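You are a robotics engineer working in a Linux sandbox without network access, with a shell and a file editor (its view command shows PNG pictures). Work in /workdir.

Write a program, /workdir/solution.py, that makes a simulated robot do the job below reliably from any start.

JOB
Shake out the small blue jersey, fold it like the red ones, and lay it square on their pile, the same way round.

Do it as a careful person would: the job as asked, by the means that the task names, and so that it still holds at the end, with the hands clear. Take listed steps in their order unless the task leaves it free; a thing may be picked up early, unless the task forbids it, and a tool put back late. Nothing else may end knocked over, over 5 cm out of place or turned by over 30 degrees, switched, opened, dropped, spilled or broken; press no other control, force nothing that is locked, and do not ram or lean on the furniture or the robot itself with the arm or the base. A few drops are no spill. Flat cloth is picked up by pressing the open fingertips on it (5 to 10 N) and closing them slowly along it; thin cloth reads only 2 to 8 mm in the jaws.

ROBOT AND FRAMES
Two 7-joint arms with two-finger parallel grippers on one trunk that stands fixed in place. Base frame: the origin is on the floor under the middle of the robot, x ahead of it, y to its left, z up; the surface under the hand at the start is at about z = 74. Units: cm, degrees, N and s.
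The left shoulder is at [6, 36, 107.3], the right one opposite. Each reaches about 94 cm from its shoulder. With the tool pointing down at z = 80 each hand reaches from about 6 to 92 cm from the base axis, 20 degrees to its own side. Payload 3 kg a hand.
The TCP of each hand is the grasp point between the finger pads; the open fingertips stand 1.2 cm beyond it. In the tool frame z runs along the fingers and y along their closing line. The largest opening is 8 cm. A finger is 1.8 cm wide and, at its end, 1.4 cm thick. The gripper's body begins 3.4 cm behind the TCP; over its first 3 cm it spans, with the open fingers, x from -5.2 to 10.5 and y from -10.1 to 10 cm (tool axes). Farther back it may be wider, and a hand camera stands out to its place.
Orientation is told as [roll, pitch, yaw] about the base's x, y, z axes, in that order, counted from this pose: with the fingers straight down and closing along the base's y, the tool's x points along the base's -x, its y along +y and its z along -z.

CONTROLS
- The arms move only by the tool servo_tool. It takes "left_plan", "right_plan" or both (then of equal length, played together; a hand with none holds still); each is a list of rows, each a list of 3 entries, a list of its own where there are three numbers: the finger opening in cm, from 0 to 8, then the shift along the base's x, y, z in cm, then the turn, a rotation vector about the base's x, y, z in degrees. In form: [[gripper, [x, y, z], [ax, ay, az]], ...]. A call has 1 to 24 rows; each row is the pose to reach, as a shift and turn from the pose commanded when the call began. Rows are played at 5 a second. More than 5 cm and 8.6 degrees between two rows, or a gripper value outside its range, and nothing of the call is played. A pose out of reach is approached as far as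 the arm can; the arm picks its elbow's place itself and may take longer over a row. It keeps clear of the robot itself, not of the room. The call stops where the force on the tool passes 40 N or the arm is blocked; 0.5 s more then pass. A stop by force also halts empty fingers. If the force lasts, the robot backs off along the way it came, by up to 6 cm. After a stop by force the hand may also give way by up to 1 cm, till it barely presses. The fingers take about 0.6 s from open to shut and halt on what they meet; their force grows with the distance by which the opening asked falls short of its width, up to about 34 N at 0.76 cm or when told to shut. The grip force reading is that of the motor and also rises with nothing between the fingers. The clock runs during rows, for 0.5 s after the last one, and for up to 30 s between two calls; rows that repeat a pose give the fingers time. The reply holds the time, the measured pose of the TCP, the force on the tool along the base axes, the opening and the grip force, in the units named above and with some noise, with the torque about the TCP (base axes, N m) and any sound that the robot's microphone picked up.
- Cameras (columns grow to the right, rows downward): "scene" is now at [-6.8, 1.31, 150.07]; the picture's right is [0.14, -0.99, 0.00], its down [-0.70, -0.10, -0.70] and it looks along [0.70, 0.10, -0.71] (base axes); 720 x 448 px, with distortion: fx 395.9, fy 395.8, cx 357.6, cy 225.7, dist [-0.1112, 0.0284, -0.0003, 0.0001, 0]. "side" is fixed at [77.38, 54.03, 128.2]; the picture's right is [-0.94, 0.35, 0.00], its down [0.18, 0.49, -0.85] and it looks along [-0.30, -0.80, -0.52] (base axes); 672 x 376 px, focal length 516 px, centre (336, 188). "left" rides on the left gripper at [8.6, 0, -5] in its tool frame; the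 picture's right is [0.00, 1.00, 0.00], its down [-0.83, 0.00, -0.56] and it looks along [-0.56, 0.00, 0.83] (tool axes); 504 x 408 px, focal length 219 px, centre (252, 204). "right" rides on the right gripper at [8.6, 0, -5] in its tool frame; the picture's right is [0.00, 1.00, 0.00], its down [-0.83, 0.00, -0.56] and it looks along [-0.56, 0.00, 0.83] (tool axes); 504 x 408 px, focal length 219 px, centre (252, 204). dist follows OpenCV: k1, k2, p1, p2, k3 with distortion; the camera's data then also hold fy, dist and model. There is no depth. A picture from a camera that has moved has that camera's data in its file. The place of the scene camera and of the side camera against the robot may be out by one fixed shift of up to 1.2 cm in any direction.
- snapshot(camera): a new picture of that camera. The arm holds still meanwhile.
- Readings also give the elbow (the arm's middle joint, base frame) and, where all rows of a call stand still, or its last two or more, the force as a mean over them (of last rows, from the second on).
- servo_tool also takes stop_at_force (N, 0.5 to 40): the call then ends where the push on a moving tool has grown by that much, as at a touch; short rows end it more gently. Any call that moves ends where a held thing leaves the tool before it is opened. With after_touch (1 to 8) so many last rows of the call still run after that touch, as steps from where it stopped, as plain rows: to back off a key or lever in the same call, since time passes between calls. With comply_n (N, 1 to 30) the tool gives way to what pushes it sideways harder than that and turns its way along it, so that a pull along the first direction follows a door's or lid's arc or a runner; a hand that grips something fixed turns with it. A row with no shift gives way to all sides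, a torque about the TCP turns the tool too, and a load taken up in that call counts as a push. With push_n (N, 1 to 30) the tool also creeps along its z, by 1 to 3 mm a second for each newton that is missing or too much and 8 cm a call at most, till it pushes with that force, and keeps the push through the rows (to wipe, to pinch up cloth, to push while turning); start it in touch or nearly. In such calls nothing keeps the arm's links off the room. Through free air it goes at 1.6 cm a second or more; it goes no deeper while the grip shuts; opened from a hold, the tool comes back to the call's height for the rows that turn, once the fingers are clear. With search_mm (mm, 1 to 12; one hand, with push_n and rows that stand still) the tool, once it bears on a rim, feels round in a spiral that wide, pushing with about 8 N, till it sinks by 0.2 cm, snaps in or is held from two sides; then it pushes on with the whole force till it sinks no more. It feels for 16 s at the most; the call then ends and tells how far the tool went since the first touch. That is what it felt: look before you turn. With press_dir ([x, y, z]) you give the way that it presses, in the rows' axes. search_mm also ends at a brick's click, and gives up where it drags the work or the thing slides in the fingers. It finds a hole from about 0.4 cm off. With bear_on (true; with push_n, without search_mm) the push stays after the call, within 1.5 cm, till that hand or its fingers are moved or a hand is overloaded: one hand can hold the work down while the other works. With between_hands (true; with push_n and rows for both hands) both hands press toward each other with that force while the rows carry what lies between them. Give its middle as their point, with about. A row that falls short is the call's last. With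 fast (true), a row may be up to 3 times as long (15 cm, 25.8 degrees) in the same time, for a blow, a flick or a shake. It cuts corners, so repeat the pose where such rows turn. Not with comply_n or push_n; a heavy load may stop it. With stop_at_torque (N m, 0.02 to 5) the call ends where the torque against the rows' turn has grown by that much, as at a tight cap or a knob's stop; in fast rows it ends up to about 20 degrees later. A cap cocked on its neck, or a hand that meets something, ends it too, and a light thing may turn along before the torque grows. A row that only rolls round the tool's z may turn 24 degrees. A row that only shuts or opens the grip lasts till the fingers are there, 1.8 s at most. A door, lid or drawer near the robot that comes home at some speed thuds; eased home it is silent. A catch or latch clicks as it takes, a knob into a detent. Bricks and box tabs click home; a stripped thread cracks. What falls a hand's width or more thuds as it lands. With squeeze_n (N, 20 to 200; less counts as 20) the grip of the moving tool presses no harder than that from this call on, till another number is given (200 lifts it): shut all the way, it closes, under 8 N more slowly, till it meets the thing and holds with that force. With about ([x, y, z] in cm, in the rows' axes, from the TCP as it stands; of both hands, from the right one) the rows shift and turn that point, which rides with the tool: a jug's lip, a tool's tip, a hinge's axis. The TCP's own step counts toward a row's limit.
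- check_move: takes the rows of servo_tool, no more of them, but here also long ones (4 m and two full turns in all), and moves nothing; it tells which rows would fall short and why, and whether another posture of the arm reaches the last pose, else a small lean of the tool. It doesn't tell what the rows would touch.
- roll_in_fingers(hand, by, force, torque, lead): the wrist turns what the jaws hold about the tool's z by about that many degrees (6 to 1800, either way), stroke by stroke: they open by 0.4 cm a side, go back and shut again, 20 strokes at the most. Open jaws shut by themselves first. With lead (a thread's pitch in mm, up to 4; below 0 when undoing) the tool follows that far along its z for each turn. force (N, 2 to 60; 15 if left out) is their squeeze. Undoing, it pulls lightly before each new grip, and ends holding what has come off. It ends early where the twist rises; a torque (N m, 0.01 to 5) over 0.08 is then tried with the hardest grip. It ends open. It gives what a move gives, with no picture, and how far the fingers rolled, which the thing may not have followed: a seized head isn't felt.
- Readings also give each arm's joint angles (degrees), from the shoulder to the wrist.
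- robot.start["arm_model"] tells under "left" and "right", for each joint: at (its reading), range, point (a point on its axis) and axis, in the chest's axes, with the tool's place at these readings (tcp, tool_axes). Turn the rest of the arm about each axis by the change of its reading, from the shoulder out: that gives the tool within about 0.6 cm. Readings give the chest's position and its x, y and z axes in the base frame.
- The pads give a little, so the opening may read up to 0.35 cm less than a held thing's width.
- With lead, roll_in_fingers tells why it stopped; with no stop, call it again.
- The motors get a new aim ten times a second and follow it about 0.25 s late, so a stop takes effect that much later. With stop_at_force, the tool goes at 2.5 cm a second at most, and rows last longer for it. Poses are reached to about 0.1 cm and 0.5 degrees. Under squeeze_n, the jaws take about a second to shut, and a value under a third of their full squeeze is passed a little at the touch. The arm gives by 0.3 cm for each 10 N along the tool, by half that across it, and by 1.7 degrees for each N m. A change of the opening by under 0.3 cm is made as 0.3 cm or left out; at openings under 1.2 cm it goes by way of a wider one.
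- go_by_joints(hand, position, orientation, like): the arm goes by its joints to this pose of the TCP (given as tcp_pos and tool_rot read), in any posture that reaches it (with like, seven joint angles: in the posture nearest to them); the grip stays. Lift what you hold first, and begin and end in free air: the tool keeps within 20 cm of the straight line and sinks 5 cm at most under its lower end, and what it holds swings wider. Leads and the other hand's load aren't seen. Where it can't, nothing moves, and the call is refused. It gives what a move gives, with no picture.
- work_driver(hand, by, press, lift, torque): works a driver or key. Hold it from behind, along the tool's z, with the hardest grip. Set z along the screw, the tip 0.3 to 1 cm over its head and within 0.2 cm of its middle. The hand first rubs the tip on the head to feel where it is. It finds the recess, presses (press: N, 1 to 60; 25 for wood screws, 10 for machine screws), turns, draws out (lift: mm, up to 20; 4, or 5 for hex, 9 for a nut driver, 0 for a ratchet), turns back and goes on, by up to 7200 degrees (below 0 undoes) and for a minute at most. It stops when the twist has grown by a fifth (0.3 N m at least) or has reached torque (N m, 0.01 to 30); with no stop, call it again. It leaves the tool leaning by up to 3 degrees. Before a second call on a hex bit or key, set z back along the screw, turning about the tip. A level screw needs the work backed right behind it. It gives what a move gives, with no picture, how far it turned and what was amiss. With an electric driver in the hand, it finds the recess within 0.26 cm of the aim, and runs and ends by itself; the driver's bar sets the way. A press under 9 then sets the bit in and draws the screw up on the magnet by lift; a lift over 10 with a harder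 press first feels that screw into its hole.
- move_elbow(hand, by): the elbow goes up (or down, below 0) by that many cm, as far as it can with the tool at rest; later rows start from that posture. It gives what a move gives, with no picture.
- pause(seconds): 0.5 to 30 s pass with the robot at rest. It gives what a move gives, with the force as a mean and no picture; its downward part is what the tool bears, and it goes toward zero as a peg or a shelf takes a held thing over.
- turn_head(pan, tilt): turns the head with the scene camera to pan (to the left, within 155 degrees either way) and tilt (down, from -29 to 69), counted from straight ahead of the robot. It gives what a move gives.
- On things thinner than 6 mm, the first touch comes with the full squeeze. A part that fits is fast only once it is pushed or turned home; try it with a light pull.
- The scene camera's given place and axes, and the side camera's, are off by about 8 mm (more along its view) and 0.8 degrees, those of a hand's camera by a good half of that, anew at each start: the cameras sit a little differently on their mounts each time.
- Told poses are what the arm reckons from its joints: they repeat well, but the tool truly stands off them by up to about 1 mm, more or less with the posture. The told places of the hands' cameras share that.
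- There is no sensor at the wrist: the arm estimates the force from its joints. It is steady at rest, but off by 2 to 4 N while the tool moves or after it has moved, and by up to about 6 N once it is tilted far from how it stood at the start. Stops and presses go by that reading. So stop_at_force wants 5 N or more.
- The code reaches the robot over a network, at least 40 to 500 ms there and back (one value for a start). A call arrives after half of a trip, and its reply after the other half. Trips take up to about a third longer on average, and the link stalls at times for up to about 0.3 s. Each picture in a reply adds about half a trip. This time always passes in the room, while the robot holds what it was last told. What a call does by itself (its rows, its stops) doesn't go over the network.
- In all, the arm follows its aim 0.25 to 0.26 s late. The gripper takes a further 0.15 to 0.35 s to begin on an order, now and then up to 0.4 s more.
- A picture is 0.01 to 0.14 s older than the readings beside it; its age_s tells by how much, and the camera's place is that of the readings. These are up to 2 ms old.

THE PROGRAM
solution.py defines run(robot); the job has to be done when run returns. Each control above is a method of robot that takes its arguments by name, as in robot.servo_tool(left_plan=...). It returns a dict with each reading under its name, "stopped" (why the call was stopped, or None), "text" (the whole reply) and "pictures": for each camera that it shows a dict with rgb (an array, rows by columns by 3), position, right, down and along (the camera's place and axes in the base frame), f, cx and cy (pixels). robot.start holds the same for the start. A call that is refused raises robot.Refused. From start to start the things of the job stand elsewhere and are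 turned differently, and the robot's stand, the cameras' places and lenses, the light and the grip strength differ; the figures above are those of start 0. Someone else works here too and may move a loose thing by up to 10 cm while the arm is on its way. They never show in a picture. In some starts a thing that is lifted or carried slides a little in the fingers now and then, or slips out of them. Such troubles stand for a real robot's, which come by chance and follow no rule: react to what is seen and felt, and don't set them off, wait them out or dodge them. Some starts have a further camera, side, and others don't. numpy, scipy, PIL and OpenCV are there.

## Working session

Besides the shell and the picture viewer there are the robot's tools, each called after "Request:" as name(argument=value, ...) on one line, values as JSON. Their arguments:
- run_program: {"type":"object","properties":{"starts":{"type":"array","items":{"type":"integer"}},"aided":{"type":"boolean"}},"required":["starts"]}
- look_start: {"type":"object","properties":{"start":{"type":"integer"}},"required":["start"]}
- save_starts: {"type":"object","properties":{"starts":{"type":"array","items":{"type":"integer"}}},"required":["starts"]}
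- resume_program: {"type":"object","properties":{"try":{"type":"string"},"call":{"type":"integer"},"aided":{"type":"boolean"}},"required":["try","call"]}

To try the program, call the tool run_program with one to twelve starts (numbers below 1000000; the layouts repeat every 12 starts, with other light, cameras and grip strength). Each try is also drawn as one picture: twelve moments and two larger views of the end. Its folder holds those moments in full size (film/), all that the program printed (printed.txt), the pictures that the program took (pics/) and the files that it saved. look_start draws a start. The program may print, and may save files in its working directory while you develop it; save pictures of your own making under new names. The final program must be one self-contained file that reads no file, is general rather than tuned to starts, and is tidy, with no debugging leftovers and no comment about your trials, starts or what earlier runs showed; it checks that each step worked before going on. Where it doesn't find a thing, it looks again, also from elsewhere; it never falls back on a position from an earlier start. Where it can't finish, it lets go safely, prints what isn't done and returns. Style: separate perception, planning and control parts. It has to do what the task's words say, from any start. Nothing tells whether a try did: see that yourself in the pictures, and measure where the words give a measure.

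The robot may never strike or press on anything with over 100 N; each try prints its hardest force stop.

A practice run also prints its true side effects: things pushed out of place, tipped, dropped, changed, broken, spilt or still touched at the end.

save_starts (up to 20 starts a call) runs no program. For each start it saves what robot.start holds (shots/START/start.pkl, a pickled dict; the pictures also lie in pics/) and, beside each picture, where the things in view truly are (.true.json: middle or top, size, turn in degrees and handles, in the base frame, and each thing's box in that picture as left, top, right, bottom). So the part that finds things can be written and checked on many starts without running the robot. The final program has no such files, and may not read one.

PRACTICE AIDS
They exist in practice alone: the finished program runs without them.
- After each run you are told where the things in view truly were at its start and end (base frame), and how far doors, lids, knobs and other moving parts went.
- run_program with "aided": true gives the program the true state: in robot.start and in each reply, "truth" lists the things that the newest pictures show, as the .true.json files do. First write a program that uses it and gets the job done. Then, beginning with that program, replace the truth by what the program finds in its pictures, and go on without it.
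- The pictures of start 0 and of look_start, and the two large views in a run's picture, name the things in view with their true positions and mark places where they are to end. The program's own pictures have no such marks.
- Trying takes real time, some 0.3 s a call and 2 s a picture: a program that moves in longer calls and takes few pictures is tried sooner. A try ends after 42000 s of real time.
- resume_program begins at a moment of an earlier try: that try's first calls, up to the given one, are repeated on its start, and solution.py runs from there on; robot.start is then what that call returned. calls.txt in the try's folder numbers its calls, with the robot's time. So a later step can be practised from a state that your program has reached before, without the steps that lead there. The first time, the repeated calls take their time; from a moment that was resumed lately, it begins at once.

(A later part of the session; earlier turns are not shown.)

```bash
cd /workdir; cat src/10_head.py src/20_perception.py
```

```text
"""Shake out the blue jersey, fold it and lay it square on the pile of red ones.

Units are cm, degrees and N, in the robot's base frame.  Places on the jersey are told as
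(u, v): u runs from the collar to the hem, v to the left of its middle line.
"""
from dataclasses import dataclass

import cv2
import numpy as np
from scipy import ndimage
from scipy.spatial.transform import Rotation

TABLE_Z = 74.0
HANDS = ("left", "right")
SIDE = {"left": 1, "right": -1}
OTHER = {"left": "right", "right": "left"}


class Setback(Exception):
    """A step did not work out."""


def unit(vector):
    return np.asarray(vector, float) / max(np.linalg.norm(vector), 1e-9)


def heading(vector):
    return float(np.degrees(np.arctan2(vector[1], vector[0])))


def direction(angle):
    return np.array([np.cos(np.radians(angle)), np.sin(np.radians(angle))])


def wrap(angle, period=360.0, around=0.0):
    """The angle, shifted by whole periods to lie nearest to `around`."""
    return (angle - around + period / 2) % period - period / 2 + around


# ============================================================================ perception

def project(picture, points):
    """Pixel places of points in the base frame, and whether they lie before the camera."""
    offset = np.asarray(points, float) - picture["position"]
    depth = offset @ np.asarray(picture["along"])
    x = offset @ np.asarray(picture["right"]) / np.maximum(depth, 1e-3)
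    y = offset @ np.asarray(picture["down"]) / np.maximum(depth, 1e-3)
    k1, k2, p1, p2, k3 = picture.get("dist", np.zeros(5))
    r2 = np.minimum(x * x + y * y, 2.5)
    radial = 1 + r2 * (k1 + r2 * (k2 + r2 * k3))
    column = x * radial + 2 * p1 * x * y + p2 * (r2 + 2 * x * x)
    row = y * radial + p1 * (r2 + 2 * y * y) + 2 * p2 * x * y
    return (picture["cx"] + picture["f"] * column,
            picture["cy"] + picture.get("fy", picture["f"]) * row, depth > 1)


def is_blue(rgb):
    r, g, b = np.moveaxis(rgb, -1, 0)
    total = r + g + b + 20
    return ((b - r) / total > 0.04) & ((b - g) / total > 0.025)


def is_red(rgb):
    r, g, b = np.moveaxis(rgb, -1, 0)
    return (r > 25) & (g < 0.58 * r) & (g - b < 0.3 * (r - b))


def is_pale(rgb):
    r, g, b = np.moveaxis(rgb, -1, 0)
    return (b > 0.58 * r) & (r > 0.9 * b) & (r > 85)


def is_wood(rgb):
    r, g, b = np.moveaxis(rgb, -1, 0)
    return (r > 35) & (b < 0.6 * r) & (g > 0.58 * r) & (g - b > 0.3 * (r - b))


class TopView:
    """A picture redrawn as seen from straight above, on the level plane at height z."""

    CELL = 0.2
    WOOD = np.array([140.0, 103.0, 62.0])      # colours are balanced so that the table has this one

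    def __init__(self, picture, z, centre, reach=(40, 50)):
        self.picture = picture
        xs = centre[0] + np.arange(-reach[0], reach[0], self.CELL)
        ys = centre[1] + np.arange(-reach[1], reach[1], self.CELL)
        self.xy = np.stack(np.meshgrid(xs, ys, indexing="ij"), axis=-1)
        column, row, ahead = project(picture, np.dstack([self.xy, np.full(self.xy.shape[:2], z)]))
        height, width = picture["rgb"].shape[:2]
        self.seen = ahead & (column >= 0) & (column < width - 1) & (row >= 0) & (row < height - 1)
        self.rgb = cv2.remap(np.asarray(picture["rgb"], np.float32), column.astype(np.float32),
                             row.astype(np.float32), cv2.INTER_LINEAR)
        self.rgb = cv2.GaussianBlur(self.rgb, (0, 0), 0.8) * self.seen[..., None]
        wood = is_wood(self.rgb)
        if self.area(wood) > 100:
            self.rgb *= self.WOOD / np.median(self.rgb[wood], axis=0)

    def disk(self, radius):
        size = 2 * int(round(radius / self.CELL)) + 1
        return cv2.getStructuringElement(cv2.MORPH_ELLIPSE, (size, size))

    def opened(self, mask, radius):
        return cv2.morphologyEx(mask.astype(np.uint8), cv2.MORPH_OPEN, self.disk(radius)) > 0

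    def closed(self, mask, radius):
        return cv2.morphologyEx(mask.astype(np.uint8), cv2.MORPH_CLOSE, self.disk(radius)) > 0

    def area(self, mask):
        return mask.sum() * self.CELL ** 2

    def patches(self, mask, least_area):
        """The connected parts of a mask, largest first."""
        labels, _ = ndimage.label(mask)
        areas = np.bincount(labels.ravel())[1:] * self.CELL ** 2
        return [labels == i + 1 for i in np.argsort(-areas) if areas[i] >= least_area]

    def garment(self, colour, least_area=30.0):
        """The largest patch of that colour on the table, with its pale print; or None."""
        plain = self.opened(colour(self.rgb), 0.2)
        wood = is_wood(self.rgb)
        pale = cv2.dilate(is_pale(self.rgb).astype(np.uint8), self.disk(0.6)) > 0
        whole = plain | (self.closed(plain, 2.5) & pale)
        for patch in self.patches(self.opened(whole, 0.4), least_area):
            rim = (cv2.dilate(patch.astype(np.uint8), self.disk(3.0)) > 0) & ~patch & self.seen
            if wood[rim].mean() > 0.35 or is_red(self.rgb)[rim].mean() > 0.1:
                return ndimage.binary_fill_holes(patch)
        return None


@dataclass
class Box:
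    """An outline as a rectangle that lies within 45 degrees of the base's axes."""

    centre: np.ndarray
    size: np.ndarray
    yaw: float

    @classmethod
    def around(cls, points):
        angle = wrap(cv2.minAreaRect(points.astype(np.float32))[2], 90.0)
        axes = np.array([direction(angle), direction(angle + 90)])
        low, high = np.percentile(points @ axes.T, [0.5, 99.5], axis=0)
        return cls((low + high) / 2 @ axes, (high - low) * 1.01 + TopView.CELL, angle)

    @property
    def axes(self):
        return np.array([direction(self.yaw), direction(self.yaw + 90)])

    def at(self, along, across):
        """The point that lies so far from the middle along the box's axes."""
        return self.centre + np.array([along, across]) @ self.axes


def outline(view, mask):
    """The rim of a mask as points 0.25 cm apart, counter-clockwise."""
    contours = cv2.findContours(mask.astype(np.uint8), cv2.RETR_EXTERNAL, cv2.CHAIN_APPROX_NONE)[0]
    cells = max(contours, key=len)[:, 0]
    rim = ndimage.gaussian_filter1d(view.xy[cells[:, 1], cells[:, 0]], 1.5, axis=0, mode="wrap")
    if np.sum(rim[:, 0] * np.roll(rim[:, 1], -1) - rim[:, 1] * np.roll(rim[:, 0], -1)) < 0:
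        rim = rim[::-1]
    run = np.append(0, np.cumsum(np.linalg.norm(np.diff(rim, axis=0), axis=1)))
    even = np.arange(0, run[-1], 0.25)
    return np.stack([np.interp(even, run, rim[:, 0]), np.interp(even, run, rim[:, 1])], axis=-1)


@dataclass
class End:
    """A free end of cloth: its tip and the direction from there into the cloth."""

    tip: np.ndarray
    inward: np.ndarray

    def at(self, depth):
        return self.tip + depth * self.inward


def find_lobes(view, mask):
    """Ends that peep out from under a heap, the plainest first.

    Such an end shows as a small bulge beside a notch in the rim, away from the heap's corners.
    """
    rim = outline(view, mask)
    fine, middle, coarse = (ndimage.gaussian_filter1d(rim, width / 0.25, axis=0, mode="wrap")
                            for width in (0.5, 1.5, 3.0))
    ahead = np.roll(coarse, -1, axis=0) - np.roll(coarse, 1, axis=0)
    inward = np.stack([-ahead[:, 1], ahead[:, 0]], axis=-1) / np.linalg.norm(ahead, axis=1)[:, None]
    bulge = np.sum((middle - fine) * inward, axis=1)
    bend = np.sum((coarse - middle) * inward, axis=1)
    notch = np.maximum(0.01, ndimage.maximum_filter1d(-bulge, 33, mode="wrap"))
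    score = bulge * notch / np.maximum(0.6, bend) ** 2
    peaks = np.flatnonzero(score == ndimage.maximum_filter1d(score, 25, mode="wrap"))
    lobes = []
    for peak in peaks[np.argsort(-score[peaks])]:
        near = np.arange(peak - 5, peak + 6) % len(rim)
        crest = near[np.argmax(bend[near])]
        lobes.append(End(middle[crest], inward[crest]))
    return lobes


def find_end(points, how_far_out):
    """The end of a strip of cloth, at the points that lie farthest out."""
    tip = points[how_far_out > how_far_out.max() - 1.5].mean(axis=0)
    for _ in range(3):
        near = points[np.linalg.norm(points - tip, axis=1) < 8]
        inward = unit(near.mean(axis=0) - tip)
        depth = (near - tip) @ inward
        rim = np.percentile(depth, 2)
        last = depth < rim + 2.5
        tip = near[last].mean(axis=0) + (rim - depth[last].mean()) * inward
    return End(tip, inward)


def find_slender_end(view, mask):
    """The end of the longest narrow strip that lies off the rest of the cloth, or None."""
    bulk = view.opened(mask, 4.5)
    if not bulk.any():
        return None
    away = ndimage.distance_transform_edt(~bulk) * view.CELL
    return find_end(view.xy[mask], away[mask]) if away[mask].max() > 7 else None


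def find_table_edge(view, y):
    """The x of the table's near edge, about that y."""
    strip = np.abs(view.xy[0, :, 1] - y) < 12
    bare = is_wood(view.rgb)[:, strip].mean(axis=1) > 0.25
    runs, _ = ndimage.label(bare)
    return view.xy[runs == np.argmax(np.bincount(runs)[1:]) + 1, 0, 0].min()


def find_height(pictures, xy):
    """The z at which two pictures from different places agree about what lies around xy."""
    heights = np.arange(TABLE_Z, TABLE_Z + 16, 0.2)
    likeness = [np.corrcoef([TopView(picture, z, xy, (6, 6)).rgb[..., 1].ravel() for picture in pictures])[0, 1]
                for z in heights]
    return heights[np.nanargmax(likeness)]


def print_area(view, mask):
    """How much of the pale print shows on a garment."""
    return view.area(view.opened(is_pale(view.rgb) & mask, 0.3))


def find_hem_corners(points, down=(1.0, 0.0)):
    """The two corners at the end that `down` points to, by the hand on their side."""
    left = np.array([-down[1], down[0]])
    along = points @ down
    points = points[along > np.percentile(along, 99) - 8]
    corners = {}
    for hand in HANDS:
        out = points @ unit(down + SIDE[hand] * left)
        corners[hand] = points[out > out.max() - 0.3].mean(axis=0)
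    return corners


@dataclass
class Body:
    """The frame of a jersey that lies flat: the middle of its collar, and the way to its hem."""

    collar: np.ndarray
    down: np.ndarray
    length: float

    @classmethod
    def find(cls, points):
        corners = find_hem_corners(points)
        hem = (corners["left"] + corners["right"]) / 2
        body = cls(hem, direction(heading(corners["left"] - corners["right"]) - 90), 0.0)
        u, v = body.local(points)
        middles = [body.at(-back, np.mean(np.percentile(v[np.abs(u + back) < 0.5], [1, 99])))
                   for back in np.arange(2.0, 15.0) if np.any(np.abs(u + back) < 0.5)]
        down = unit(body.down + unit(middles[0] - middles[-1]))
        return cls(np.mean(middles, axis=0), down, 0.0).remeasured(points)

    @property
    def left(self):
        return np.array([-self.down[1], self.down[0]])

    def at(self, u, v):
        return self.collar + u * self.down + v * self.left

    def local(self, points):
        return (points - self.collar) @ self.down, (points - self.collar) @ self.left

    def remeasured(self, points):
        """The same middle line, with the collar and the hem where the points have them."""
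        u, v = self.local(points)
        ends = [np.percentile(u[(side * v > 3.5) & (side * v < 7)], [0.4, 99.6]) for side in (1, -1)]
        first, last = np.mean(ends, axis=0)
        return Body(self.at(first, 0), self.down, last - first)

    def edge(self, points, side, first, last):
        """The v of the cloth's edge on that side, between two u."""
        u, v = self.local(points)
        edges = [np.max(side * v[np.abs(u - at) < 0.5], initial=0) for at in np.arange(first, last)]
        return side * float(np.median(edges))

    def find_cuff(self, points, side):
        """The end of the sleeve that lies off the body on that side, or None."""
        u, v = self.local(points)
        sleeve = (side * v > 16) | ((side * v > 0) & (u < -2))
        if sleeve.sum() * TopView.CELL ** 2 < 20:
            return None
        return find_end(points[side * v > 0], np.where(sleeve, np.hypot(u - 9, v - side * 12), 0)[side * v > 0])
```

```bash
cd /workdir; cat src/30_planning.py src/40_control.py
```

```text
# ============================================================================ planning

FINGER = 1.2                                   # the fingertips stand so far beyond the TCP
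ON_CLOTH = TABLE_Z + FINGER + 0.3              # TCP height with the fingertips on flat cloth
MIDDLE_YAW = {"left": -50.0, "right": 50.0}    # each wrist turns about 150 degrees either way
UPRIGHT = (0.0, 0.0)


def to(xy=None, z=None, yaw=None, lean=None, grip=None):
    """A waypoint; what is left out stays as it was.  `lean` tips the fingers toward (x, y)."""
    x, y = (None, None) if xy is None else xy
    lean_x, lean_y = (None, None) if lean is None else lean
    return np.array([x, y, z, yaw, lean_x, lean_y, grip], float)


def tool_rotation(yaw, lean):
    """The tool's turn from the pose with the fingers straight down."""
    return (Rotation.from_rotvec([lean[1], -lean[0], 0], degrees=True)
            * Rotation.from_euler("z", yaw, degrees=True))


def wrist_yaw(hand, yaw):
    """That yaw within the wrist's range, else the one that closes the fingers along the same line."""
    yaw = wrap(yaw, around=MIDDLE_YAW[hand])
    return yaw if abs(yaw - MIDDLE_YAW[hand]) < 150 else wrap(yaw, 180.0, MIDDLE_YAW[hand])


@dataclass
class Spot:
    """Where and how a hand pinches."""

    xy: np.ndarray
    yaw: float
    opening: float
    lean: tuple = UPRIGHT


def across_end(hand, end, depth):
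    """A pinch that gathers an end of cloth from both its sides."""
    return Spot(end.at(depth), wrist_yaw(hand, heading(end.inward)), 3.5)


def side_by_side(hand, xy, down, opening):
    """A pinch that closes along `down`, the wrist leaning away from the other hand's."""
    yaw = heading(down) - 90 * SIDE[hand]
    return Spot(xy, yaw, opening, tuple(10 * direction(yaw)))


def park(hand, middle):
    return to((52.0, middle + 36.0 if hand == "left" else middle - 30.0), 106.0, -90.0 * SIDE[hand], UPRIGHT)


def both(middle, half_span, points):
    """The same path of (x, z) for both hands, left and right of a middle line."""
    return {hand: [to((x, middle + SIDE[hand] * half_span), z, lean=UPRIGHT) for x, z in points]
            for hand in HANDS}


def plan_push(hand, pile, way, shift, laden, reaches, twist=0.0):
    """Waypoints (through the air, at the pile, away) that push the pile by `shift`.

    Both open fingers bear on the side that faces away from `way`, and steer it through an S-bend
    where the shift is partly sideways.  With a garment on the pile the hand leans back, so that
    only its fingertips meet the lowest jersey.  Except on the pile's far side, the hand's camera
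    is kept over the pile.
    """
    z = TABLE_Z + (1.9 if laden else 2.8)
    yaw = wrist_yaw(hand, heading(way) + twist + (0 if way[0] < -0.7 else 180))
    behind = np.abs(pile.axes @ way) @ pile.size / 2 + (1.1 if laden else 0.7)
    ahead = shift @ way
    aside = shift - ahead * way

    def at(share, gap=0.0, rise=0.0):
        course = unit(ahead * way + aside * np.pi / 2 * np.sin(np.pi * share))
        xy = pile.centre + share * ahead * way + aside * (1 - np.cos(np.pi * share)) / 2 - (behind + gap) * course
        tip = 25.0 if laden else 0.0
        while tip > 15 and not reaches(hand, [*xy, z + rise], tip * course):
            tip -= 1
        return to(xy, z + rise, yaw + wrap(heading(course) - heading(way)), tip * course, 8.0)

    return ([at(0, -6.0, 17), at(0, 2.0, 9)],
            [at(0, 2.0)] + [at(share) for share in np.linspace(0, 1, int(ahead / 1.6) + 2)],
            [at(1, 2.5, 0.5), at(1, 2.5, 13)])

# ============================================================================ control

class Arms:
    """Moves both hands through waypoints (x, y, z, yaw, lean x, lean y, opening)."""

    CAMERA = np.array([-8.6, 0.0, 5.0])        # hand camera from the TCP, at yaw 0
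    NEAREST = 46.0                             # nearer to its shoulder, a looking arm folds up
    WRIST_BACK, WRIST_ASIDE, ARM_LENGTH = 20.7, 8.8, 70.6

    def __init__(self, robot):
        self.robot = robot
        self.reading = robot.start
        self.grip = {hand: min(8.0, robot.start[hand + "_gripper_width"]) for hand in HANDS}
        self.shoulder = {hand: np.add(robot.start["chest position"],
                                      robot.start["arm_model"][hand]["point"][0]) for hand in HANDS}

    def place(self, hand):
        return np.array(self.reading[hand + "_tcp_pos"], float)

    def rotation(self, hand):
        return Rotation.from_euler("xyz", self.reading[hand + "_tool_rot"], degrees=True)

    def pose(self, hand):
        fingers = self.rotation(hand).apply([0, 0, -1])
        lean = unit(fingers[:2]) * np.degrees(np.arccos(np.clip(-fingers[2], -1, 1)))
        ahead = (tool_rotation(0, lean).inv() * self.rotation(hand)).apply([1, 0, 0])
        yaw = wrap(heading(ahead), around=MIDDLE_YAW[hand])
        return np.array([*self.place(hand), yaw, *lean, self.grip[hand]])

    def reaches(self, hand, place, lean=(0.0, 0.0)):
        fingers = tool_rotation(0, lean).apply([0, 0, -1])
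        arm = np.asarray(place) - self.WRIST_BACK * fingers - self.shoulder[hand]
        along = arm @ fingers
        aside = np.linalg.norm(arm - along * fingers) - self.WRIST_ASIDE
        return np.hypot(along, aside) <= self.ARM_LENGTH

    def lean_to_reach(self, hand, place, lean=(0.0, 0.0), way=None):
        """`lean`, with as little more along `way` (else outward) as the arm needs to get there."""
        way = unit((place - self.shoulder[hand])[:2]) if way is None else way
        most = min(45.0, 23.0 + 4.0 * max(0.0, place[2] - TABLE_Z - 2.0))
        for more in np.arange(0.0, most):
            if self.reaches(hand, place, np.add(lean, more * way)):
                return np.add(lean, more * way)
        raise Setback(f"the {hand} hand cannot reach {np.round(place)}")

    def move(self, paths, step=4.5, turn=8.0, hold=0, **options):
        """Takes each hand of `paths` through its waypoints, the hands in step."""
        now = {hand: self.pose(hand) for hand in paths}
        rows = []
        for index in range(max(map(len, paths.values()))):
            goal, count = {}, 1
            for hand, path in paths.items():
                wish = path[min(index, len(path) - 1)]
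                goal[hand] = np.where(np.isnan(wish), now[hand], wish)
                goal[hand][4:6] = self.lean_to_reach(hand, goal[hand][:3], goal[hand][4:6])
                change = goal[hand] - now[hand]
                count = max(count, int(np.ceil(np.linalg.norm(change[:3]) / step)),
                            int(np.ceil(np.linalg.norm(change[3:6]) / turn)))
            for share in np.arange(1, count + 1) / count:
                rows.append({hand: np.append((now[hand] + share * (goal[hand] - now[hand]))[:6],
                                             goal[hand][6]) for hand in paths})
            now = goal
        return self.play(rows + rows[-1:] * hold, **options)

    def travel(self, paths):
        """A brisk move through free air."""
        self.move(paths, step=9.0, turn=20.0, hold=1, fast=True)

    def play(self, rows, **options):
        """Plays rows of poses; tells whether a touch that was asked for ended them."""
        for first in range(0, len(rows), 24):
            chunk = rows[first:first + 24]
            plans = {hand + "_plan": [self.row(hand, row[hand]) for row in chunk] for hand in chunk[0]}
            self.reading = self.robot.servo_tool(**plans, **options)
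            for hand, pose in chunk[-1].items():
                self.grip[hand] = pose[6]
            if self.reading["stopped"]:
                if "stop_at_force" in options:
                    return True
                raise Setback(self.reading["stopped"])
            for hand, pose in chunk[-1].items():
                if np.linalg.norm(pose[:3] - self.place(hand)) > 2.0:
                    raise Setback(f"the {hand} hand fell short of {np.round(pose[:3])}")
        return False

    def row(self, hand, pose):
        turn = tool_rotation(pose[3], pose[4:6]) * self.rotation(hand).inv()
        return [float(pose[6]), (pose[:3] - self.place(hand)).tolist(),
                turn.as_rotvec(degrees=True).tolist()]

    def touch_down(self, hand):
        """Lowers the hand until its fingertips bear on something; gives that thing's height."""
        if not self.move({hand: [to(z=TABLE_Z + 0.4)]}, step=0.5, stop_at_force=5):
            raise Setback(f"the {hand} hand felt nothing under it")
        return self.place(hand)[2] - FINGER

    def level_lean(self, hand, spot):
        """The lean that reaches a spot on the table with both fingertips equally low."""
        way = direction(spot.yaw)
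        way = way * np.sign(way @ (spot.xy - self.shoulder[hand][:2]))
        return self.lean_to_reach(hand, np.array([*spot.xy, TABLE_Z + FINGER]), spot.lean, way)

    def pinch(self, spots, top=TABLE_Z + 1.0):
        """Presses the open fingertips on the cloth at each hand's spot and closes them along it."""
        self.travel({hand: [to(spot.xy, top + 9, spot.yaw, self.level_lean(hand, spot), spot.opening)]
                     for hand, spot in spots.items()})
        self.move({hand: [to(z=top + FINGER + 0.5, lean=self.level_lean(hand, spot))]
                   for hand, spot in spots.items()})
        for hand in spots:
            self.touch_down(hand)
        pressed = {hand: self.place(hand)[2] - 0.2 for hand in spots}
        self.move({hand: [to(z=pressed[hand]), to(grip=0.0)] for hand in spots})

    def holds(self, hand):
        return self.grip[hand] == 0 and self.reading[hand + "_gripper_width"] > 0.12

    def carry(self, paths, **options):
        """A move with cloth in the hands, which must still be there afterwards."""
        self.move(paths, **options)
        for hand in paths:
            if self.grip[hand] == 0 and not self.holds(hand):
                raise Setback(f"the {hand} hand holds no cloth")

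    def release(self, hands, opening=3.0, rise=7.0):
        self.move({hand: [to(grip=opening), to(z=self.place(hand)[2] + rise)] for hand in hands})

    def snapshot(self, camera):
        return self.robot.snapshot(camera=camera)["pictures"][camera]

    def over(self, hand, xy, z):
        """The waypoint that brings the hand's camera to that place, looking about straight down."""
        yaw, lean = -180.0 * SIDE[hand], (20.0, 0.0)
        place = np.array([*xy, z]) - tool_rotation(yaw, lean).apply(self.CAMERA)
        aside = place[1] - self.shoulder[hand][1]
        place[0] = max(place[0], self.shoulder[hand][0] + np.sqrt(max(0.0, self.NEAREST ** 2 - aside ** 2)))
        return to(place[:2], place[2], yaw, lean, grip=8.0)
```

```bash
cd /workdir; cat src/50_job.py
```

```text
P = dict(hem_yaw=90, hem_w=3.0, hem_in=1.8, shake=1, cuff="along", back=(26, 1), corner="v", corner_v=5.0,
         col_u=1.8, col_v=6.3, col_w=3.0, comb=0, col_end=1.5, tr_in=1.5, tr_w=4.0, tr_h=8.0)


class Job:
    """The steps of the job, each with its own look and check."""

    def __init__(self, robot):
        self.robot = robot
        self.arms = Arms(robot)
        self.middle = 0.0                      # the y at which the jersey is worked on
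        self.near = self.pile = self.pile_top = self.home = None
        self.body = self.scene_shift = None

    # ---- looking

    def look(self, xy, height, z=TABLE_Z + 0.4, hand="right"):
        """A top view from that hand's camera, so high above a place on the table."""
        paths = {hand: [self.arms.over(hand, xy, TABLE_Z + height)]}
        if self.arms.grip[OTHER[hand]] > 0:
            paths[OTHER[hand]] = [park(OTHER[hand], self.middle)]
        self.arms.travel(paths)
        return TopView(self.arms.snapshot(hand), z, xy)

    def search(self, colour, name):
        """Roughly where the thing of that colour lies, by the head's camera."""
        for pan in (None, -25, 25, 0):
            if pan is not None:
                self.arms.travel({hand: [to(z=self.arms.place(hand)[2] + 3)] for hand in HANDS})
                self.arms.reading = self.robot.turn_head(pan=pan, tilt=45)
            view = TopView(self.arms.snapshot("scene"), TABLE_Z + 2, (68, 0), (38, 75))
            mask = view.garment(colour, 80)
            if mask is not None:
                return view.xy[mask].mean(axis=0)
        raise Setback(f"the {name} is not to be seen")

    def see(self, colour, name, xy, height, z=TABLE_Z + 0.4):
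        """The top view and mask of a garment about that place; if it is not there, it is sought."""
        for _ in range(3):
            view = self.look(xy, height, z)
            mask = view.garment(colour)
            if mask is None:
                self.arms.travel({hand: [park(hand, self.middle)] for hand in HANDS})
                xy = self.search(colour, name)
            elif np.all(view.seen[ndimage.binary_dilation(mask)]):
                return view, mask
            else:
                xy, height = view.xy[mask].mean(axis=0), min(height + 6, 48)
        raise Setback(f"the {name} is not to be seen whole")

    def see_jersey(self, xy, height, z=TABLE_Z + 0.4):
        return self.see(is_blue, "blue jersey", xy, height, z)

    def see_pile(self, xy):
        view, mask = self.see(is_red, "pile", xy, 34, self.pile_top - 1.4)
        self.pile = Box.around(view.xy[mask])
        return self.pile

    def survey(self):
        self.arms.travel({hand: [park(hand, 2.0)] for hand in HANDS})
        self.arms.reading = self.robot.turn_head(pan=0, tilt=45)
        heap, pile = self.search(is_blue, "blue jersey"), self.search(is_red, "pile")
        view, mask = self.see(is_red, "pile", pile, 34, TABLE_Z + 4)
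        pile = view.xy[mask].mean(axis=0)
        self.pile_top = find_height([view.picture, self.look(pile + (8, 11), 34).picture], pile)
        self.see_pile(pile)
        self.middle = max(0.0, self.pile.centre[1] + 44.5)
        self.near = max(38.0, find_table_edge(self.look((52, heap[1]), 45, TABLE_Z), heap[1]) + 5)
        print('survey', self.pile, self.pile_top, self.middle, self.near)
        return heap

    # ---- shaking out

    def trail(self, hand):
        """Hangs the jersey from that hand with its lowest end trailing; gives that end and the length."""
        side, other = SIDE[hand], OTHER[hand]
        last = self.middle + (40 if hand == "left" else -28)
        for height in (54, 40, 27):
            self.arms.carry({hand: [to(z=max(self.arms.place(hand)[2], TABLE_Z + 22)),
                                    to((52, last - side * 40), TABLE_Z + height + 10, -90 * side, UPRIGHT),
                                    to((52, last), TABLE_Z + height, lean=UPRIGHT)]})
            view = self.look((54, last - side * 28), 34, hand=other)
            mask = view.garment(is_blue, 15)
            if mask is not None:
                points = view.xy[mask]
                end = find_end(points, -side * points[:, 1])
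                trailing = side * (last - end.tip[1])
                print('trail', height, trailing, end)
                if trailing > 12:
                    return end, height + trailing
            self.arms.travel({other: [park(other, self.middle + 8 * SIDE[other])]})
        raise Setback("no end of the jersey trails on the table")

    def take_cuffs(self, heap):
        """Takes the lowest end with the free hand until both hands hold a cuff."""
        view, mask = self.see_jersey(heap, 26)
        end, depth = find_slender_end(view, mask), 2.5
        if end is None:
            end, depth = find_lobes(view, mask)[0], 1.3
        hand = "right" if self.arms.reaches("right", [*end.tip, TABLE_Z], 15 * end.inward) else "left"
        print('first', hand, end, depth)
        self.arms.pinch({hand: across_end(hand, end, depth)}, TABLE_Z + 2.5)
        for _ in range(4):
            end, length = self.trail(hand)
            self.arms.pinch({OTHER[hand]: across_end(OTHER[hand], end, 2.5)})
            if length > 66:
                return
            self.arms.move({hand: [to(grip=4.0)]})
            self.arms.travel({hand: [park(hand, self.middle)]})
            hand = OTHER[hand]
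        raise Setback("the cuffs were not found")

    def shake_out(self):
        """Stretches the jersey between its cuffs, shakes it and draws it onto the table, hem away."""
        span, near = 33.0, self.near
        self.arms.carry({hand: [to((58, self.middle + SIDE[hand] * span), 120, -90 * SIDE[hand], UPRIGHT)]
                         for hand in HANDS})
        if P['shake']:
            self.arms.carry(both(self.middle, span, [(58, 108), (58, 108), (58, 120), (58, 120)] * 3), step=13, fast=True)
        self.arms.carry(both(self.middle, span, [(near + 34, 108), (near + 32, 104), (near + 6, 80), (near, 77.5)]))
        self.arms.release(HANDS, 4.0)

    def lay_flat(self):
        """Lifts the jersey by its hem corners and lays it out from the collar on."""
        view, mask = self.see_jersey((self.near + 16, self.middle), 44)
        corners = find_hem_corners(view.xy[mask])
        across = corners["left"] - corners["right"]
        print('hem', corners, np.linalg.norm(across))
        if not 19 < np.linalg.norm(across) < 30:
            raise Setback("the hem does not lie straight")
        down, left = direction(heading(across) - 90), unit(across)
        spots = {hand: Spot(corners[hand] - P['hem_in'] * down - 1.6 * SIDE[hand] * left,
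                            heading(down) - P['hem_yaw'] * SIDE[hand], P['hem_w']) for hand in HANDS}
        self.arms.pinch(spots)
        span = np.linalg.norm(spots["left"].xy - spots["right"].xy) / 2
        x = self.near + 5
        paths = both(self.middle, span, [(np.mean([s.xy[0] for s in spots.values()]), 78), (x, 96), (x, 112), (x + 1, 108),
                                         (x + 31, 79), (x + 35, 76.8)])
        for hand in HANDS:
            yaw = -P['hem_yaw'] * SIDE[hand]
            paths[hand][1][3] = yaw
            paths[hand].append(to((x + 36, self.middle + SIDE[hand] * span), ON_CLOTH + 0.6, lean=UPRIGHT))
        self.arms.carry(paths)
        self.arms.release(HANDS, P['hem_w'])

    # ---- folding

    def fold_sleeves(self):
        """Spreads both sleeves, then folds each over the back together with its side of the body."""
        view, mask = self.see_jersey((self.near + 25, self.middle), 45)
        points = view.xy[mask]
        body = self.body = Body.find(points)
        scene = TopView(self.arms.snapshot("scene"), TABLE_Z + 0.4, body.at(16, 0))
        shift = points.mean(axis=0) - scene.xy[scene.garment(is_blue)].mean(axis=0)
        cuffs = {hand: body.find_cuff(points, SIDE[hand]) for hand in HANDS}
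        print('flat', body, shift, cuffs, 'print', print_area(view, mask), 'area', view.area(mask))
        if None in cuffs.values():
            raise Setback("a sleeve is hidden")
        ahead = heading(body.down)
        if P['cuff'] == "along":
            self.arms.pinch({hand: Spot(cuff.at(2.0), wrap(heading(cuff.inward) + 90, 180.0, ahead + 20 * SIDE[hand]), 3.0)
                             for hand, cuff in cuffs.items()}, TABLE_Z + 1.5)
            rest, over = -32, 25
        else:
            self.arms.pinch({hand: across_end(hand, cuff, 2.5) for hand, cuff in cuffs.items()}, TABLE_Z + 1.5)
            rest, over = -122, -90
        self.arms.carry({hand: [to(z=ON_CLOTH + 3.5),
                                to(body.at(6, SIDE[hand] * 34), ON_CLOTH + 3, ahead + SIDE[hand] * (rest + 40), UPRIGHT),
                                to(body.at(21.4, SIDE[hand] * 32.3), ON_CLOTH + 2, ahead + SIDE[hand] * rest, UPRIGHT)]
                         for hand in HANDS})
        width = self.pile.size[1] + 0.4
        target = width / 2
        for hand in HANDS:
            side = SIDE[hand]
            reach = 4.0
            self.arms.carry({hand: [to(body.at(21.4, side * 22), ON_CLOTH + 13, lean=UPRIGHT),
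                                    to(body.at(21.4, side * 10), ON_CLOTH + 17, ahead + side * (rest + over) / 2, UPRIGHT),
                                    to(body.at(21.4, -side * reach), ON_CLOTH + 5, ahead + side * over, UPRIGHT)]}, step=3.5, turn=8.4)
            for _ in range(4):
                scene = TopView(self.arms.snapshot("scene"), TABLE_Z + 1.0, body.at(16, 0))
                edge = side * body.edge(scene.xy[scene.garment(is_blue)] + shift, side, 5, 13)
                print('fold', hand, reach, edge, target)
                if edge < target + 0.35 or reach >= 14:
                    break
                reach = min(14, reach + 1.5 * (edge - target))
                self.arms.carry({hand: [to(body.at(21.4, -side * reach), ON_CLOTH + 4)]}, step=2)
            target = width - edge
            u, v = P['back']
            self.arms.carry({hand: [to(body.at((21.4 + u) / 2, -side * (reach + v) / 2), ON_CLOTH + 5),
                                    to(body.at(u, -side * v), ON_CLOTH + 1.5)]}, step=3)
            self.arms.release([hand], 3.5)
            if hand == "left":
                self.arms.travel({hand: [park(hand, self.middle)]})

    def fold_hem_corners(self):
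        view, mask = self.see_jersey(self.body.at(20, 0), 36, TABLE_Z + 0.8)
        points = view.xy[mask]
        body = self.body = self.body.remeasured(points)
        corners = find_hem_corners(points, body.down)
        middle = sum(body.edge(points, side, 5, 15) for side in (1, -1)) / 2
        print('strip', body, middle, [[round(body.edge(points, s, u, u + 3), 1) for u in range(1, 35, 4)] for s in (1, -1)], [body.local(c) for c in corners.values()])
        ahead = heading(body.down)
        turn = dict(v=180, d=45, u=90)[P['corner']]
        for hand in HANDS:
            side = SIDE[hand]
            u, v = body.local(corners[hand])
            u, v = u - 2.0, v - side * 1.5
            if hand == "left":
                self.arms.travel({"right": [park("right", self.middle)]})
            self.arms.pinch({hand: Spot(body.at(u, v), ahead - side * turn, 3.0)}, TABLE_Z + 1.5)
            end = middle + side * P['corner_v']
            self.arms.carry({hand: [to(body.at(u, v - side * 2), ON_CLOTH + 3), to(body.at(u, end + side), ON_CLOTH + 2.5),
                                    to(body.at(u, end), ON_CLOTH + 0.9)]}, step=2.5)
            self.arms.move({hand: [to(grip=2.5), to(body.at(u, end - side * 1.5), ON_CLOTH + 1.5), to(z=ON_CLOTH + 8)]})
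            if hand == "left":
                self.arms.travel({hand: [park(hand, self.middle)]})

    def fold_in_half(self):
        """Carries the collar over onto the hem, which turns the front up."""
        view, mask = self.see_jersey(self.body.at(20, 0), 36, TABLE_Z + 0.8)
        points = view.xy[mask]
        body = self.body = self.body.remeasured(points)
        middle = sum(body.edge(points, side, 5, 15) for side in (1, -1)) / 2
        print('strip2', body, middle, [[round(body.edge(points, s, u, u + 3), 1) for u in range(1, 35, 4)] for s in (1, -1)])
        v = {hand: middle + SIDE[hand] * P['col_v'] for hand in HANDS}
        spots = {hand: side_by_side(hand, body.at(P['col_u'], v[hand]), body.down, P['col_w']) for hand in HANDS}
        self.arms.pinch(spots, TABLE_Z + 2.0)
        end = body.length - P['col_u'] + 1.8 - P['col_end']
        radius = (end - P['col_u']) / 2
        arc = [(P['col_u'] + radius * (1 - np.cos(a)), 1.8 * a / np.pi + 0.85 * radius * np.sin(a)) for a in np.radians([30, 60, 90, 120, 150, 180])]
        self.arms.carry({hand: [to(body.at(u, v[hand]), ON_CLOTH + h, lean=spots[hand].lean) for u, h in arc] for hand in HANDS}, step=3.5)
        self.arms.move({hand: [to(grip=2.5), to(body.at(end + 4, v[hand]), ON_CLOTH + (0.7 if P['comb'] else 2.2)), to(z=ON_CLOTH + 9)] for hand in HANDS}, step=2.5)

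    def see_packet(self, xy, z=TABLE_Z + 1.2):
        view, mask = self.see_jersey(xy, 32, z)
        packet = Box.around(view.xy[mask])
        print('packet', packet, 'fill', view.area(mask) / packet.size.prod(), 'print', print_area(view, mask))
        return packet

    # ---- stacking

    def push_pile(self, way, shift, laden=False, twist=0.0):
        near, push, away = plan_push("right", self.pile, way, shift, laden, self.arms.reaches, twist)
        self.arms.travel({"right": near, "left": [park("left", self.middle + 8)]})
        self.arms.move({"right": push}, step=3.0)
        self.arms.move({"right": away})
        self.pile = Box(self.pile.centre + shift, self.pile.size, self.home.yaw)

    def push_straight(self, axis, goal, **options):
        """Pushes the pile along one of its axes until it is level with `goal`."""
        axis = self.home.axes[axis]
        shift = ((goal - self.pile.centre) @ axis) * axis
        self.push_pile(unit(shift), shift, **options)

    def fetch_pile(self, packet):
        """Brings the pile to where both hands reach it, just before the folded jersey."""
        self.home = self.see_pile(self.pile.centre)
        apart = (packet.size + self.pile.size) / 2 + 4
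        dock = packet.at(-apart[0], 0)
        self.push_straight(1, packet.at(0, -apart[1]))
        skew = self.see_pile(self.pile.centre).yaw - self.home.yaw
        self.push_straight(0, dock)
        self.push_straight(1, dock, twist=packet.yaw - self.home.yaw - skew)
        self.see_pile(self.pile.centre)
        print('dock', dock, self.pile, skew)

    def draw_onto_pile(self, packet):
        """Draws the folded jersey up onto the pile, fold first."""
        pile, half = self.pile, packet.size[0] / 2
        spots = {hand: side_by_side(hand, packet.at(P['tr_in'] - half, SIDE[hand] * 6.3), packet.axes[0], P['tr_w']) for hand in HANDS}
        self.arms.pinch(spots, TABLE_Z + 4.0)
        top = self.pile_top + FINGER
        paths = {}
        for hand in HANDS:
            end = pile.at(P['tr_in'] - half, SIDE[hand] * 6.3)
            way = unit(end - spots[hand].xy)
            paths[hand] = [to(spots[hand].xy + way, ON_CLOTH + 4), to(spots[hand].xy + 4 * way, ON_CLOTH + P['tr_h']),
                           to(end - 3 * way, top + 3, pile.yaw - 90 * SIDE[hand]), to(end, top + 0.8)]
        self.arms.carry(paths, step=2.5)
        self.arms.release(HANDS, P['tr_w'])

    def return_pile(self):
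        self.push_pile(-self.home.axes[1], self.home.centre - self.pile.centre, laden=True)

    def do(self):
        heap = self.survey()
        self.take_cuffs(heap)
        self.shake_out()
        self.lay_flat()
        self.fold_sleeves()
        self.fold_hem_corners()
        self.fold_in_half()
        packet = self.see_packet(self.body.at(0.75 * self.body.length, 0))
        self.fetch_pile(packet)
        self.draw_onto_pile(self.see_packet(packet.centre))
        self.see_packet(self.pile.centre, self.pile_top + 1.2)
        self.return_pile()
        self.see_packet(self.pile.centre, self.pile_top + 1.2)
        self.arms.travel({hand: [park(hand, 0.0)] for hand in HANDS})
```

```bash
cd /workdir; cat dev/h.py dev/e10.py dev/stage.py dev/mk2.sh; cat dev/mock.py; ls keep keep/012 keep/012/8 | head -80; ls runs
```

```text
# ---- development harness
import builtins, time, pickle
LOG=open('log.txt','a',buffering=1)
T0=time.time()
def print(*a): builtins.print(*a,file=LOG)
np.set_printoptions(precision=1,suppress=True,linewidth=200)
STARTS={0: 51.24, 1: 64.18, 2: 62.05, 3: 51.58, 4: 59.93, 5: 64.02, 6: 53.8, 7: 57.42, 8: 61.03, 9: 61.41, 10: 50.05, 11: 59.89}
class Spy:
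    def __init__(s,r): s.r=r; s.start=r.start; s.Refused=r.Refused; s.n=0; s.truth=r.start.get('truth'); s.t=0; s.joints=False
    def __getattr__(s,name):
        f=getattr(s.r,name)
        def call(**k):
            s.n+=1; l=f(**k)
            if 'truth' in l and l.get('pictures'): s.truth=l['truth']
            if 'time' in l: s.t=l['time']
            if name=='servo_tool':
                hs=[h for h in HANDS if h+'_plan' in k]
                print(f"  #{s.n} t={s.t:.1f} r={time.time()-T0:.0f} n={len(k[hs[0]+'_plan'])}",*[f"{h[0].upper()} {np.array(l[h+'_tcp_pos'])} {np.round(l[h+'_tool_rot'])} F{np.array(l[h+'_contact_force'])} w{l[h+'_gripper_width']} g{l[h+'_gripper_force']}"+(f" J{np.round(l[h+'_joint angles'])} E{np.round(l[h+'_elbow'])}" if s.joints else '') for h in hs],(l['stopped'] or '')[:150])
            elif name=='snapshot':
                print(f"  #{s.n} snap {k['camera']}")
                for th in l.get('truth') or []:
                    if 'jersey' in th['name']: print('      ',th['name'][-11:],{a:b for a,b in th.items() if a not in ('name','box','size')})
            else: print(f"  #{s.n} {name} {k}")
            return l
        return call
COL=dict(A=dict(col_u=1.8,col_w=3.0,comb=0),B=dict(col_u=1.2,col_w=2.0,comb=1),C=dict(col_u=0.4,col_w=3.0,comb=0))
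TR=dict(a=dict(tr_in=1.5,tr_w=4.0,tr_h=8.0),b=dict(tr_in=0.8,tr_w=5.0,tr_h=7.0),c=dict(tr_in=2.5,tr_w=4.0,tr_h=10.0))
V={0:(90,'along',(26,1),'v','A','a'),1:(45,'across',(26,1),'d','B','b'),2:(90,'along',(24,4),'u','C','c'),3:(45,'along',(26,1),'v','B','a'),
4:(90,'across',(24,4),'d','A','b'),5:(90,'along',(26,1),'u','B','c'),6:(45,'along',(24,4),'v','C','b'),7:(90,'across',(26,1),'v','C','a'),
8:(90,'along',(26,1),'d','A','c'),9:(45,'across',(24,4),'u','A','a'),10:(90,'along',(24,4),'d','B','a'),11:(45,'along',(26,1),'u','C','b')}
def run(robot):
    import traceback
    k=min(STARTS,key=lambda i:abs(STARTS[i]-robot.start['left_tcp_pos'][0])); robot=Spy(robot); robot.joints=True
    v=V[k]; P.update(hem_yaw=v[0],cuff=v[1],back=v[2],corner=v[3],**COL[v[4]],**TR[v[5]]); print(v)
    j=Job(robot); a=j.arms
    cam='side' if 'side' in robot.start['pictures'] else 'scene'
    carry=a.carry
    def c2(paths,**o):
        try: carry(paths,**o)
        finally:
            if j.snap: a.snapshot(cam)
    a.carry=c2; j.snap=True
    def stage(f,*x):
        print('STAGE',f.__name__); return f(*x)
    try:
        heap=stage(j.survey)
        for attempt in range(3):
            try:
                stage(j.take_cuffs,heap); stage(j.shake_out); stage(j.lay_flat); stage(j.fold_sleeves)
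                break
            except Setback as e:
                print('SETBACK',e)
                if robot.t>120: raise
                a.move({h:[to(grip=4.0)] for h in HANDS}); a.move({h:[to(z=max(a.place(h)[2],95))] for h in HANDS})
                a.travel({h:[park(h,j.middle)] for h in HANDS}); heap=j.search(is_blue,'blue')
        stage(j.fold_hem_corners); stage(j.fold_in_half)
        packet=j.see_packet(j.body.at(0.75*j.body.length,0)); a.snapshot(cam)
        stage(j.fetch_pile,packet)
        stage(j.draw_onto_pile,j.see_packet(packet.centre))
        j.see_packet(j.pile.centre,j.pile_top+1.2); a.snapshot(cam)
        stage(j.return_pile)
        j.see_packet(j.pile.centre,j.pile_top+1.2); print('home',j.home)
        a.travel({h:[park(h,0.0)] for h in HANDS})
    except Exception:
        print(traceback.format_exc())
# usage: stage.py RUN STAGE IDX CAMS x y rx ry [z] [starts]  -> view/a.png: IDX-th snapshot (of CAMS) within the last STAGE of each start
exec(open('/workdir/dev/u.py').read())
import re
def snaps(d,stage,cams,occ=-1):
    blocks=[];cur=None
    for l in open(d+'/log.txt'):
        if l.startswith('STAGE'):
            cur=[] if l.split()[1]==stage else None
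            if cur is not None: blocks.append(cur)
        m=re.match(r'  #(\d+) snap (\w+)',l)
        if m and cur is not None and m[2] in cams: cur.append((int(m[1]),m[2]))
    return blocks[occ] if blocks else []
def picfile(d,n,cam):
    k=0
    for l in open(d+'/log.txt'):
        m=re.match(r'  #(\d+) snap (\w+)',l)
        if m:
            k+=1
            if int(m[1])==n: break
    fs=[f for f in sorted(glob.glob(d+'/[0-9]*.png')+glob.glob(d+'/pics/[0-9]*.png')) if '/000_' not in f]
    assert fs[k-1].endswith(cam+'.png'),(d,n,fs[k-1]); return fs[k-1]
def middle(d):
    for l in open(d+'/log.txt'):
        if l.startswith('survey'): return float(l.split()[-2])
    return 0
def grid(ims,cols,out='/workdir/view/a.png'):
    h=max(i.shape[0] for i in ims); w=max(i.shape[1] for i in ims); rows=-(-len(ims)//cols)
    o=np.zeros((rows*h,cols*w,3),np.uint8)
    for n,i in enumerate(ims): o[n//cols*h:n//cols*h+i.shape[0],n%cols*w:n%cols*w+i.shape[1]]=i
    cv2.imwrite(out,o)
def top(d,stage,idx,x,rx,ry,z=74.5,k=1.5,cams=('left','right'),occ=-1,y=None,gain=1.5):
    s=snaps(d,stage,cams,occ)
    if len(s)<=(idx if idx>=0 else -idx-1): return None
    p=load(picfile(d,*s[idx])); v=S.TopView(p,z,(x,middle(d) if y is None else y),(rx,ry)); v.rgb*=gain
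    im=draw(v,k=k); cv2.putText(im,d.split('/')[-1].split('start')[-1]+f' #{s[idx][0]}',(25,14),0,0.5,(0,255,255),1); return im
def raw(d,stage,idx,cams=('side','scene'),crop=None,k=1,occ=-1):
    s=snaps(d,stage,cams,occ)
    if len(s)<=(idx if idx>=0 else -idx-1): return None
    im=cv2.imread(picfile(d,*s[idx]))
    if crop: im=im[crop[0]:crop[1],crop[2]:crop[3]]
    im=cv2.resize(np.clip(im*1.3,0,255).astype(np.uint8),None,fx=k,fy=k,interpolation=cv2.INTER_CUBIC); cv2.putText(im,d.split('/')[-1].split('start')[-1]+f' #{s[idx][0]}',(5,14),0,0.5,(0,255,255),1); return im
def some(x): return [i for i in x if i is not None]
#!/bin/bash
# builds solution.py from src/ plus the harness and an experiment
cd /workdir; cat src/[0-9]*.py dev/h.py "$@" > solution.py; python3 -m py_compile solution.py
"""kinematic dry run: cloth is a polygon chosen by the calling method"""
import sys,pickle,inspect,os,numpy as np,cv2
from scipy.spatial.transform import Rotation as R
os.makedirs('/tmp/mock',exist_ok=True); os.chdir('/tmp/mock')
if os.path.exists('log.txt'): os.remove('log.txt')
import types; M=types.ModuleType('M'); sys.modules['M']=M
exec(compile(open('/workdir/solution.py').read(),'solution.py','exec'),M.__dict__)
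PILE={0:(67.5,-40.6),1:(62.5,-35.6),2:(67.5,-50.6),3:(67.5,-40.6),4:(72.5,-40.6),5:(72.5,-50.6),6:(67.5,-35.6),7:(67.5,-40.6),8:(67.5,-50.6),9:(62.5,-35.6),10:(67.5,-40.6),11:(72.5,-50.6)}
def rect(c,a,b): return [(c[0]-a,c[1]-b),(c[0]+a,c[1]-b),(c[0]+a,c[1]+b),(c[0]-a,c[1]+b)]
class Robot:
    class Refused(Exception): pass
    def __init__(s,k):
        s.start=pickle.load(open(f'/workdir/shots/{k}/start.pkl','rb')); s.st=dict(s.start); s.t=0; s.k=k; s.n=0
        s.scene=pickle.load(open('/workdir/shots/0/start.pkl','rb'))['pictures']['scene']; s.pile=np.array(PILE[k])
    def reply(s,stopped=None):
        s.t+=0.85; r=dict(s.st); r.update(time=s.t,stopped=stopped,pictures={}); return r
    def job(s):
        names=[];j=None
        for f in inspect.stack(0):
            names.append(f.function)
            if isinstance(f.frame.f_locals.get('self'),M.Job): j=f.frame.f_locals['self']
        return names,j
    def servo_tool(s,fast=False,stop_at_force=None,**k):
        stop=None
        for h in ('left','right'):
            pl=k.get(h+'_plan')
            if not pl: continue
            assert len(pl)<=24
            p0=np.array(s.st[h+'_tcp_pos']); r0=R.from_euler('xyz',s.st[h+'_tool_rot'],degrees=True); a=np.zeros(3); b=R.identity(); n=0
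            for g,d,t in pl:
                n+=1; assert 0<=g<=8
                t=R.from_rotvec(t,degrees=True)
                assert np.linalg.norm(d-a)<=(15 if fast else 5),('step',d,a); assert np.degrees((t*b.inv()).magnitude())<=(25.8 if fast else 8.6),('turn',np.degrees((t*b.inv()).magnitude()))
                a=np.array(d); b=t
                if stop_at_force and (p0+a)[2]<75.6: stop='touch'; break
                assert (p0+a)[2]>74.8,('low',p0+a)
            s.st[h+'_tcp_pos']=list(p0+a); s.st[h+'_tool_rot']=list((b*r0).as_euler('xyz',degrees=True)); s.st[h+'_gripper_width']=max(g,.5)
        s.t+=n*.2; return s.reply(stop)
    def turn_head(s,**k): s.t+=1; return s.reply()
    def pause(s,seconds): s.t+=seconds; return s.reply()
    def snapshot(s,camera):
        names,j=s.job(); s.t+=.5
        if camera in('scene','side'): pic=dict(s.scene); pic.pop('dist',0)
        else:
            r=R.from_euler('xyz',s.st[camera+'_tool_rot'],degrees=True).as_matrix()@np.diag([-1,1,-1])
            pic=dict(position=np.array(s.st[camera+'_tcp_pos'])+r@[8.6,0,-5],right=r@[0,1,0],down=r@[-.83,0,-.56],along=r@[-.56,0,.83],f=219,cx=252,cy=204,rgb=np.zeros((408,504,3)))
        im=np.zeros(pic['rgb'].shape,np.uint8); im[:]=(90,90,90)
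        def poly(p,z,c):
            p=np.array(p,float); p=np.concatenate([np.linspace(p[i],p[(i+1)%len(p)],20) for i in range(len(p))])
            u,v,ok=M.project(pic,np.c_[p,np.full(len(p),z)]); cv2.fillPoly(im,[(np.c_[u,v][ok]*16).astype(np.int32)],c,cv2.LINE_AA,4)
        m=j.middle if j else 0; P0=np.array(PILE[s.k]); poly(rect(P0+(-2,41),35,60),74,(140,103,62))
        pile=j.pile.centre if j and j.pile is not None and j.home is not None else P0
        poly(rect(pile,8.8,8.8),78.6,(150,40,35)); poly(rect(pile,2,3),78.6,(200,190,180))
        has=lambda *n:any(x in names for x in n); B=(50,70,110); x=44
        sym=lambda pts:[(x+u,m+v) for u,v in pts]+[(x+u,m-v) for u,v in pts[::-1]]
        if has('draw_onto_pile'): s.n=1
        if has('trail'):
            h=[h for h in('left','right') if s.st[h+'_gripper_width']<1][0]; y=s.st[h+'_tcp_pos'][1]; poly(rect((52,y-np.sign(y-m)*12),2.5,10),74.4,B)
        elif has('take_cuffs','survey','first_hold'): poly([(62,-8),(78,-6),(72,12),(60,6),(61,2),(59.5,0),(61.5,-2)],74.4,B)
        elif has('lay_flat'): poly(rect((49,m),11,12.5),74.4,B)
        elif has('fold_sleeves','see_flat') and camera!='scene' or has('fold_sleeves','see_flat') and not any(s.st[h+'_gripper_width']<1 for h in('left','right')): poly(sym([(0,5.5),(4.5,14),(-8,20),(-6,24.5),(13,17),(15,14),(36,12.5)]),74.4,B)
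        elif has('fold_sleeves','fold_hem_corners','fold_in_half','fold_sleeve'): poly(sym([(0,5.5),(2,9),(28,9),(36,11)]),74.4,B)
        elif s.n or (j and j.home is not None and np.linalg.norm(pile-P0)<3 and not has('fetch_pile')): poly(rect(pile,9,9),80.5,B); poly(rect(pile,2,3),80.5,(200,190,180))
        else: poly(rect((x+27,m),9,9),75,B); poly(rect((x+27,m),2,3),75,(200,190,180))
        pic['rgb']=im; return dict(pictures={camera:pic})
for k in map(int,sys.argv[1:]):
    r=Robot(k); old=r.servo_tool
    def st(**kw):
        if 'draw_onto_pile' in r.job()[0]: r.n=1
        return old(**kw)
    r.servo_tool=st; M.run(r); print(k,'t',round(r.t))
keep:
009
012

keep/012:
0
1
10
11
2
3
4
5
6
7
8
9

keep/012/8:
000_left.json
000_left.png
000_right.json
000_right.png
000_scene.json
000_scene.png
000_side.json
000_side.png
003_scene.json
003_scene.png
004_scene.json
004_scene.png
006_right.json
006_right.png
008_right.json
008_right.png
011_right.json
011_right.png
013_right.json
013_right.png
015_right.json
015_right.png
025_side.json
025_side.png
027_left.json
027_left.png
035_side.json
035_side.png
037_side.json
037_side.png
040_side.json
040_side.png
043_right.json
043_right.png
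054_side.json
054_side.png
058_right.json
058_right.png
059_scene.json
059_scene.png
068_side.json
068_side.png
071_side.json
071_side.png
072_scene.json
072_scene.png
074_side.json
074_side.png
075_scene.json
075_scene.png
077_side.json
077_side.png
078_scene.json
078_scene.png
080_side.json
080_side.png
085_side.json
085_side.png
086_scene.json
086_scene.png
088_side.json
002_start0
003_start0
004_start0
005_start0
005_start1
006_start0
006_start1
006_start2
006_start3
006_start4
006_start6
006_start7
006_start9
007_start4
008_start4
009_start0
009_start1
009_start10
009_start11
009_start2
009_start3
009_start4
009_start5
009_start6
009_start7
009_start8
009_start9
010_start0
010_start1
010_start2
010_start4
010_start5
010_start6
011_start0
011_start1
011_start10
011_start11
011_start2
011_start3
011_start4
011_start5
011_start6
011_start7
011_start8
011_start9
012_start0
012_start1
012_start10
012_start11
012_start2
012_start3
012_start4
012_start5
012_start6
012_start7
012_start8
012_start9
```

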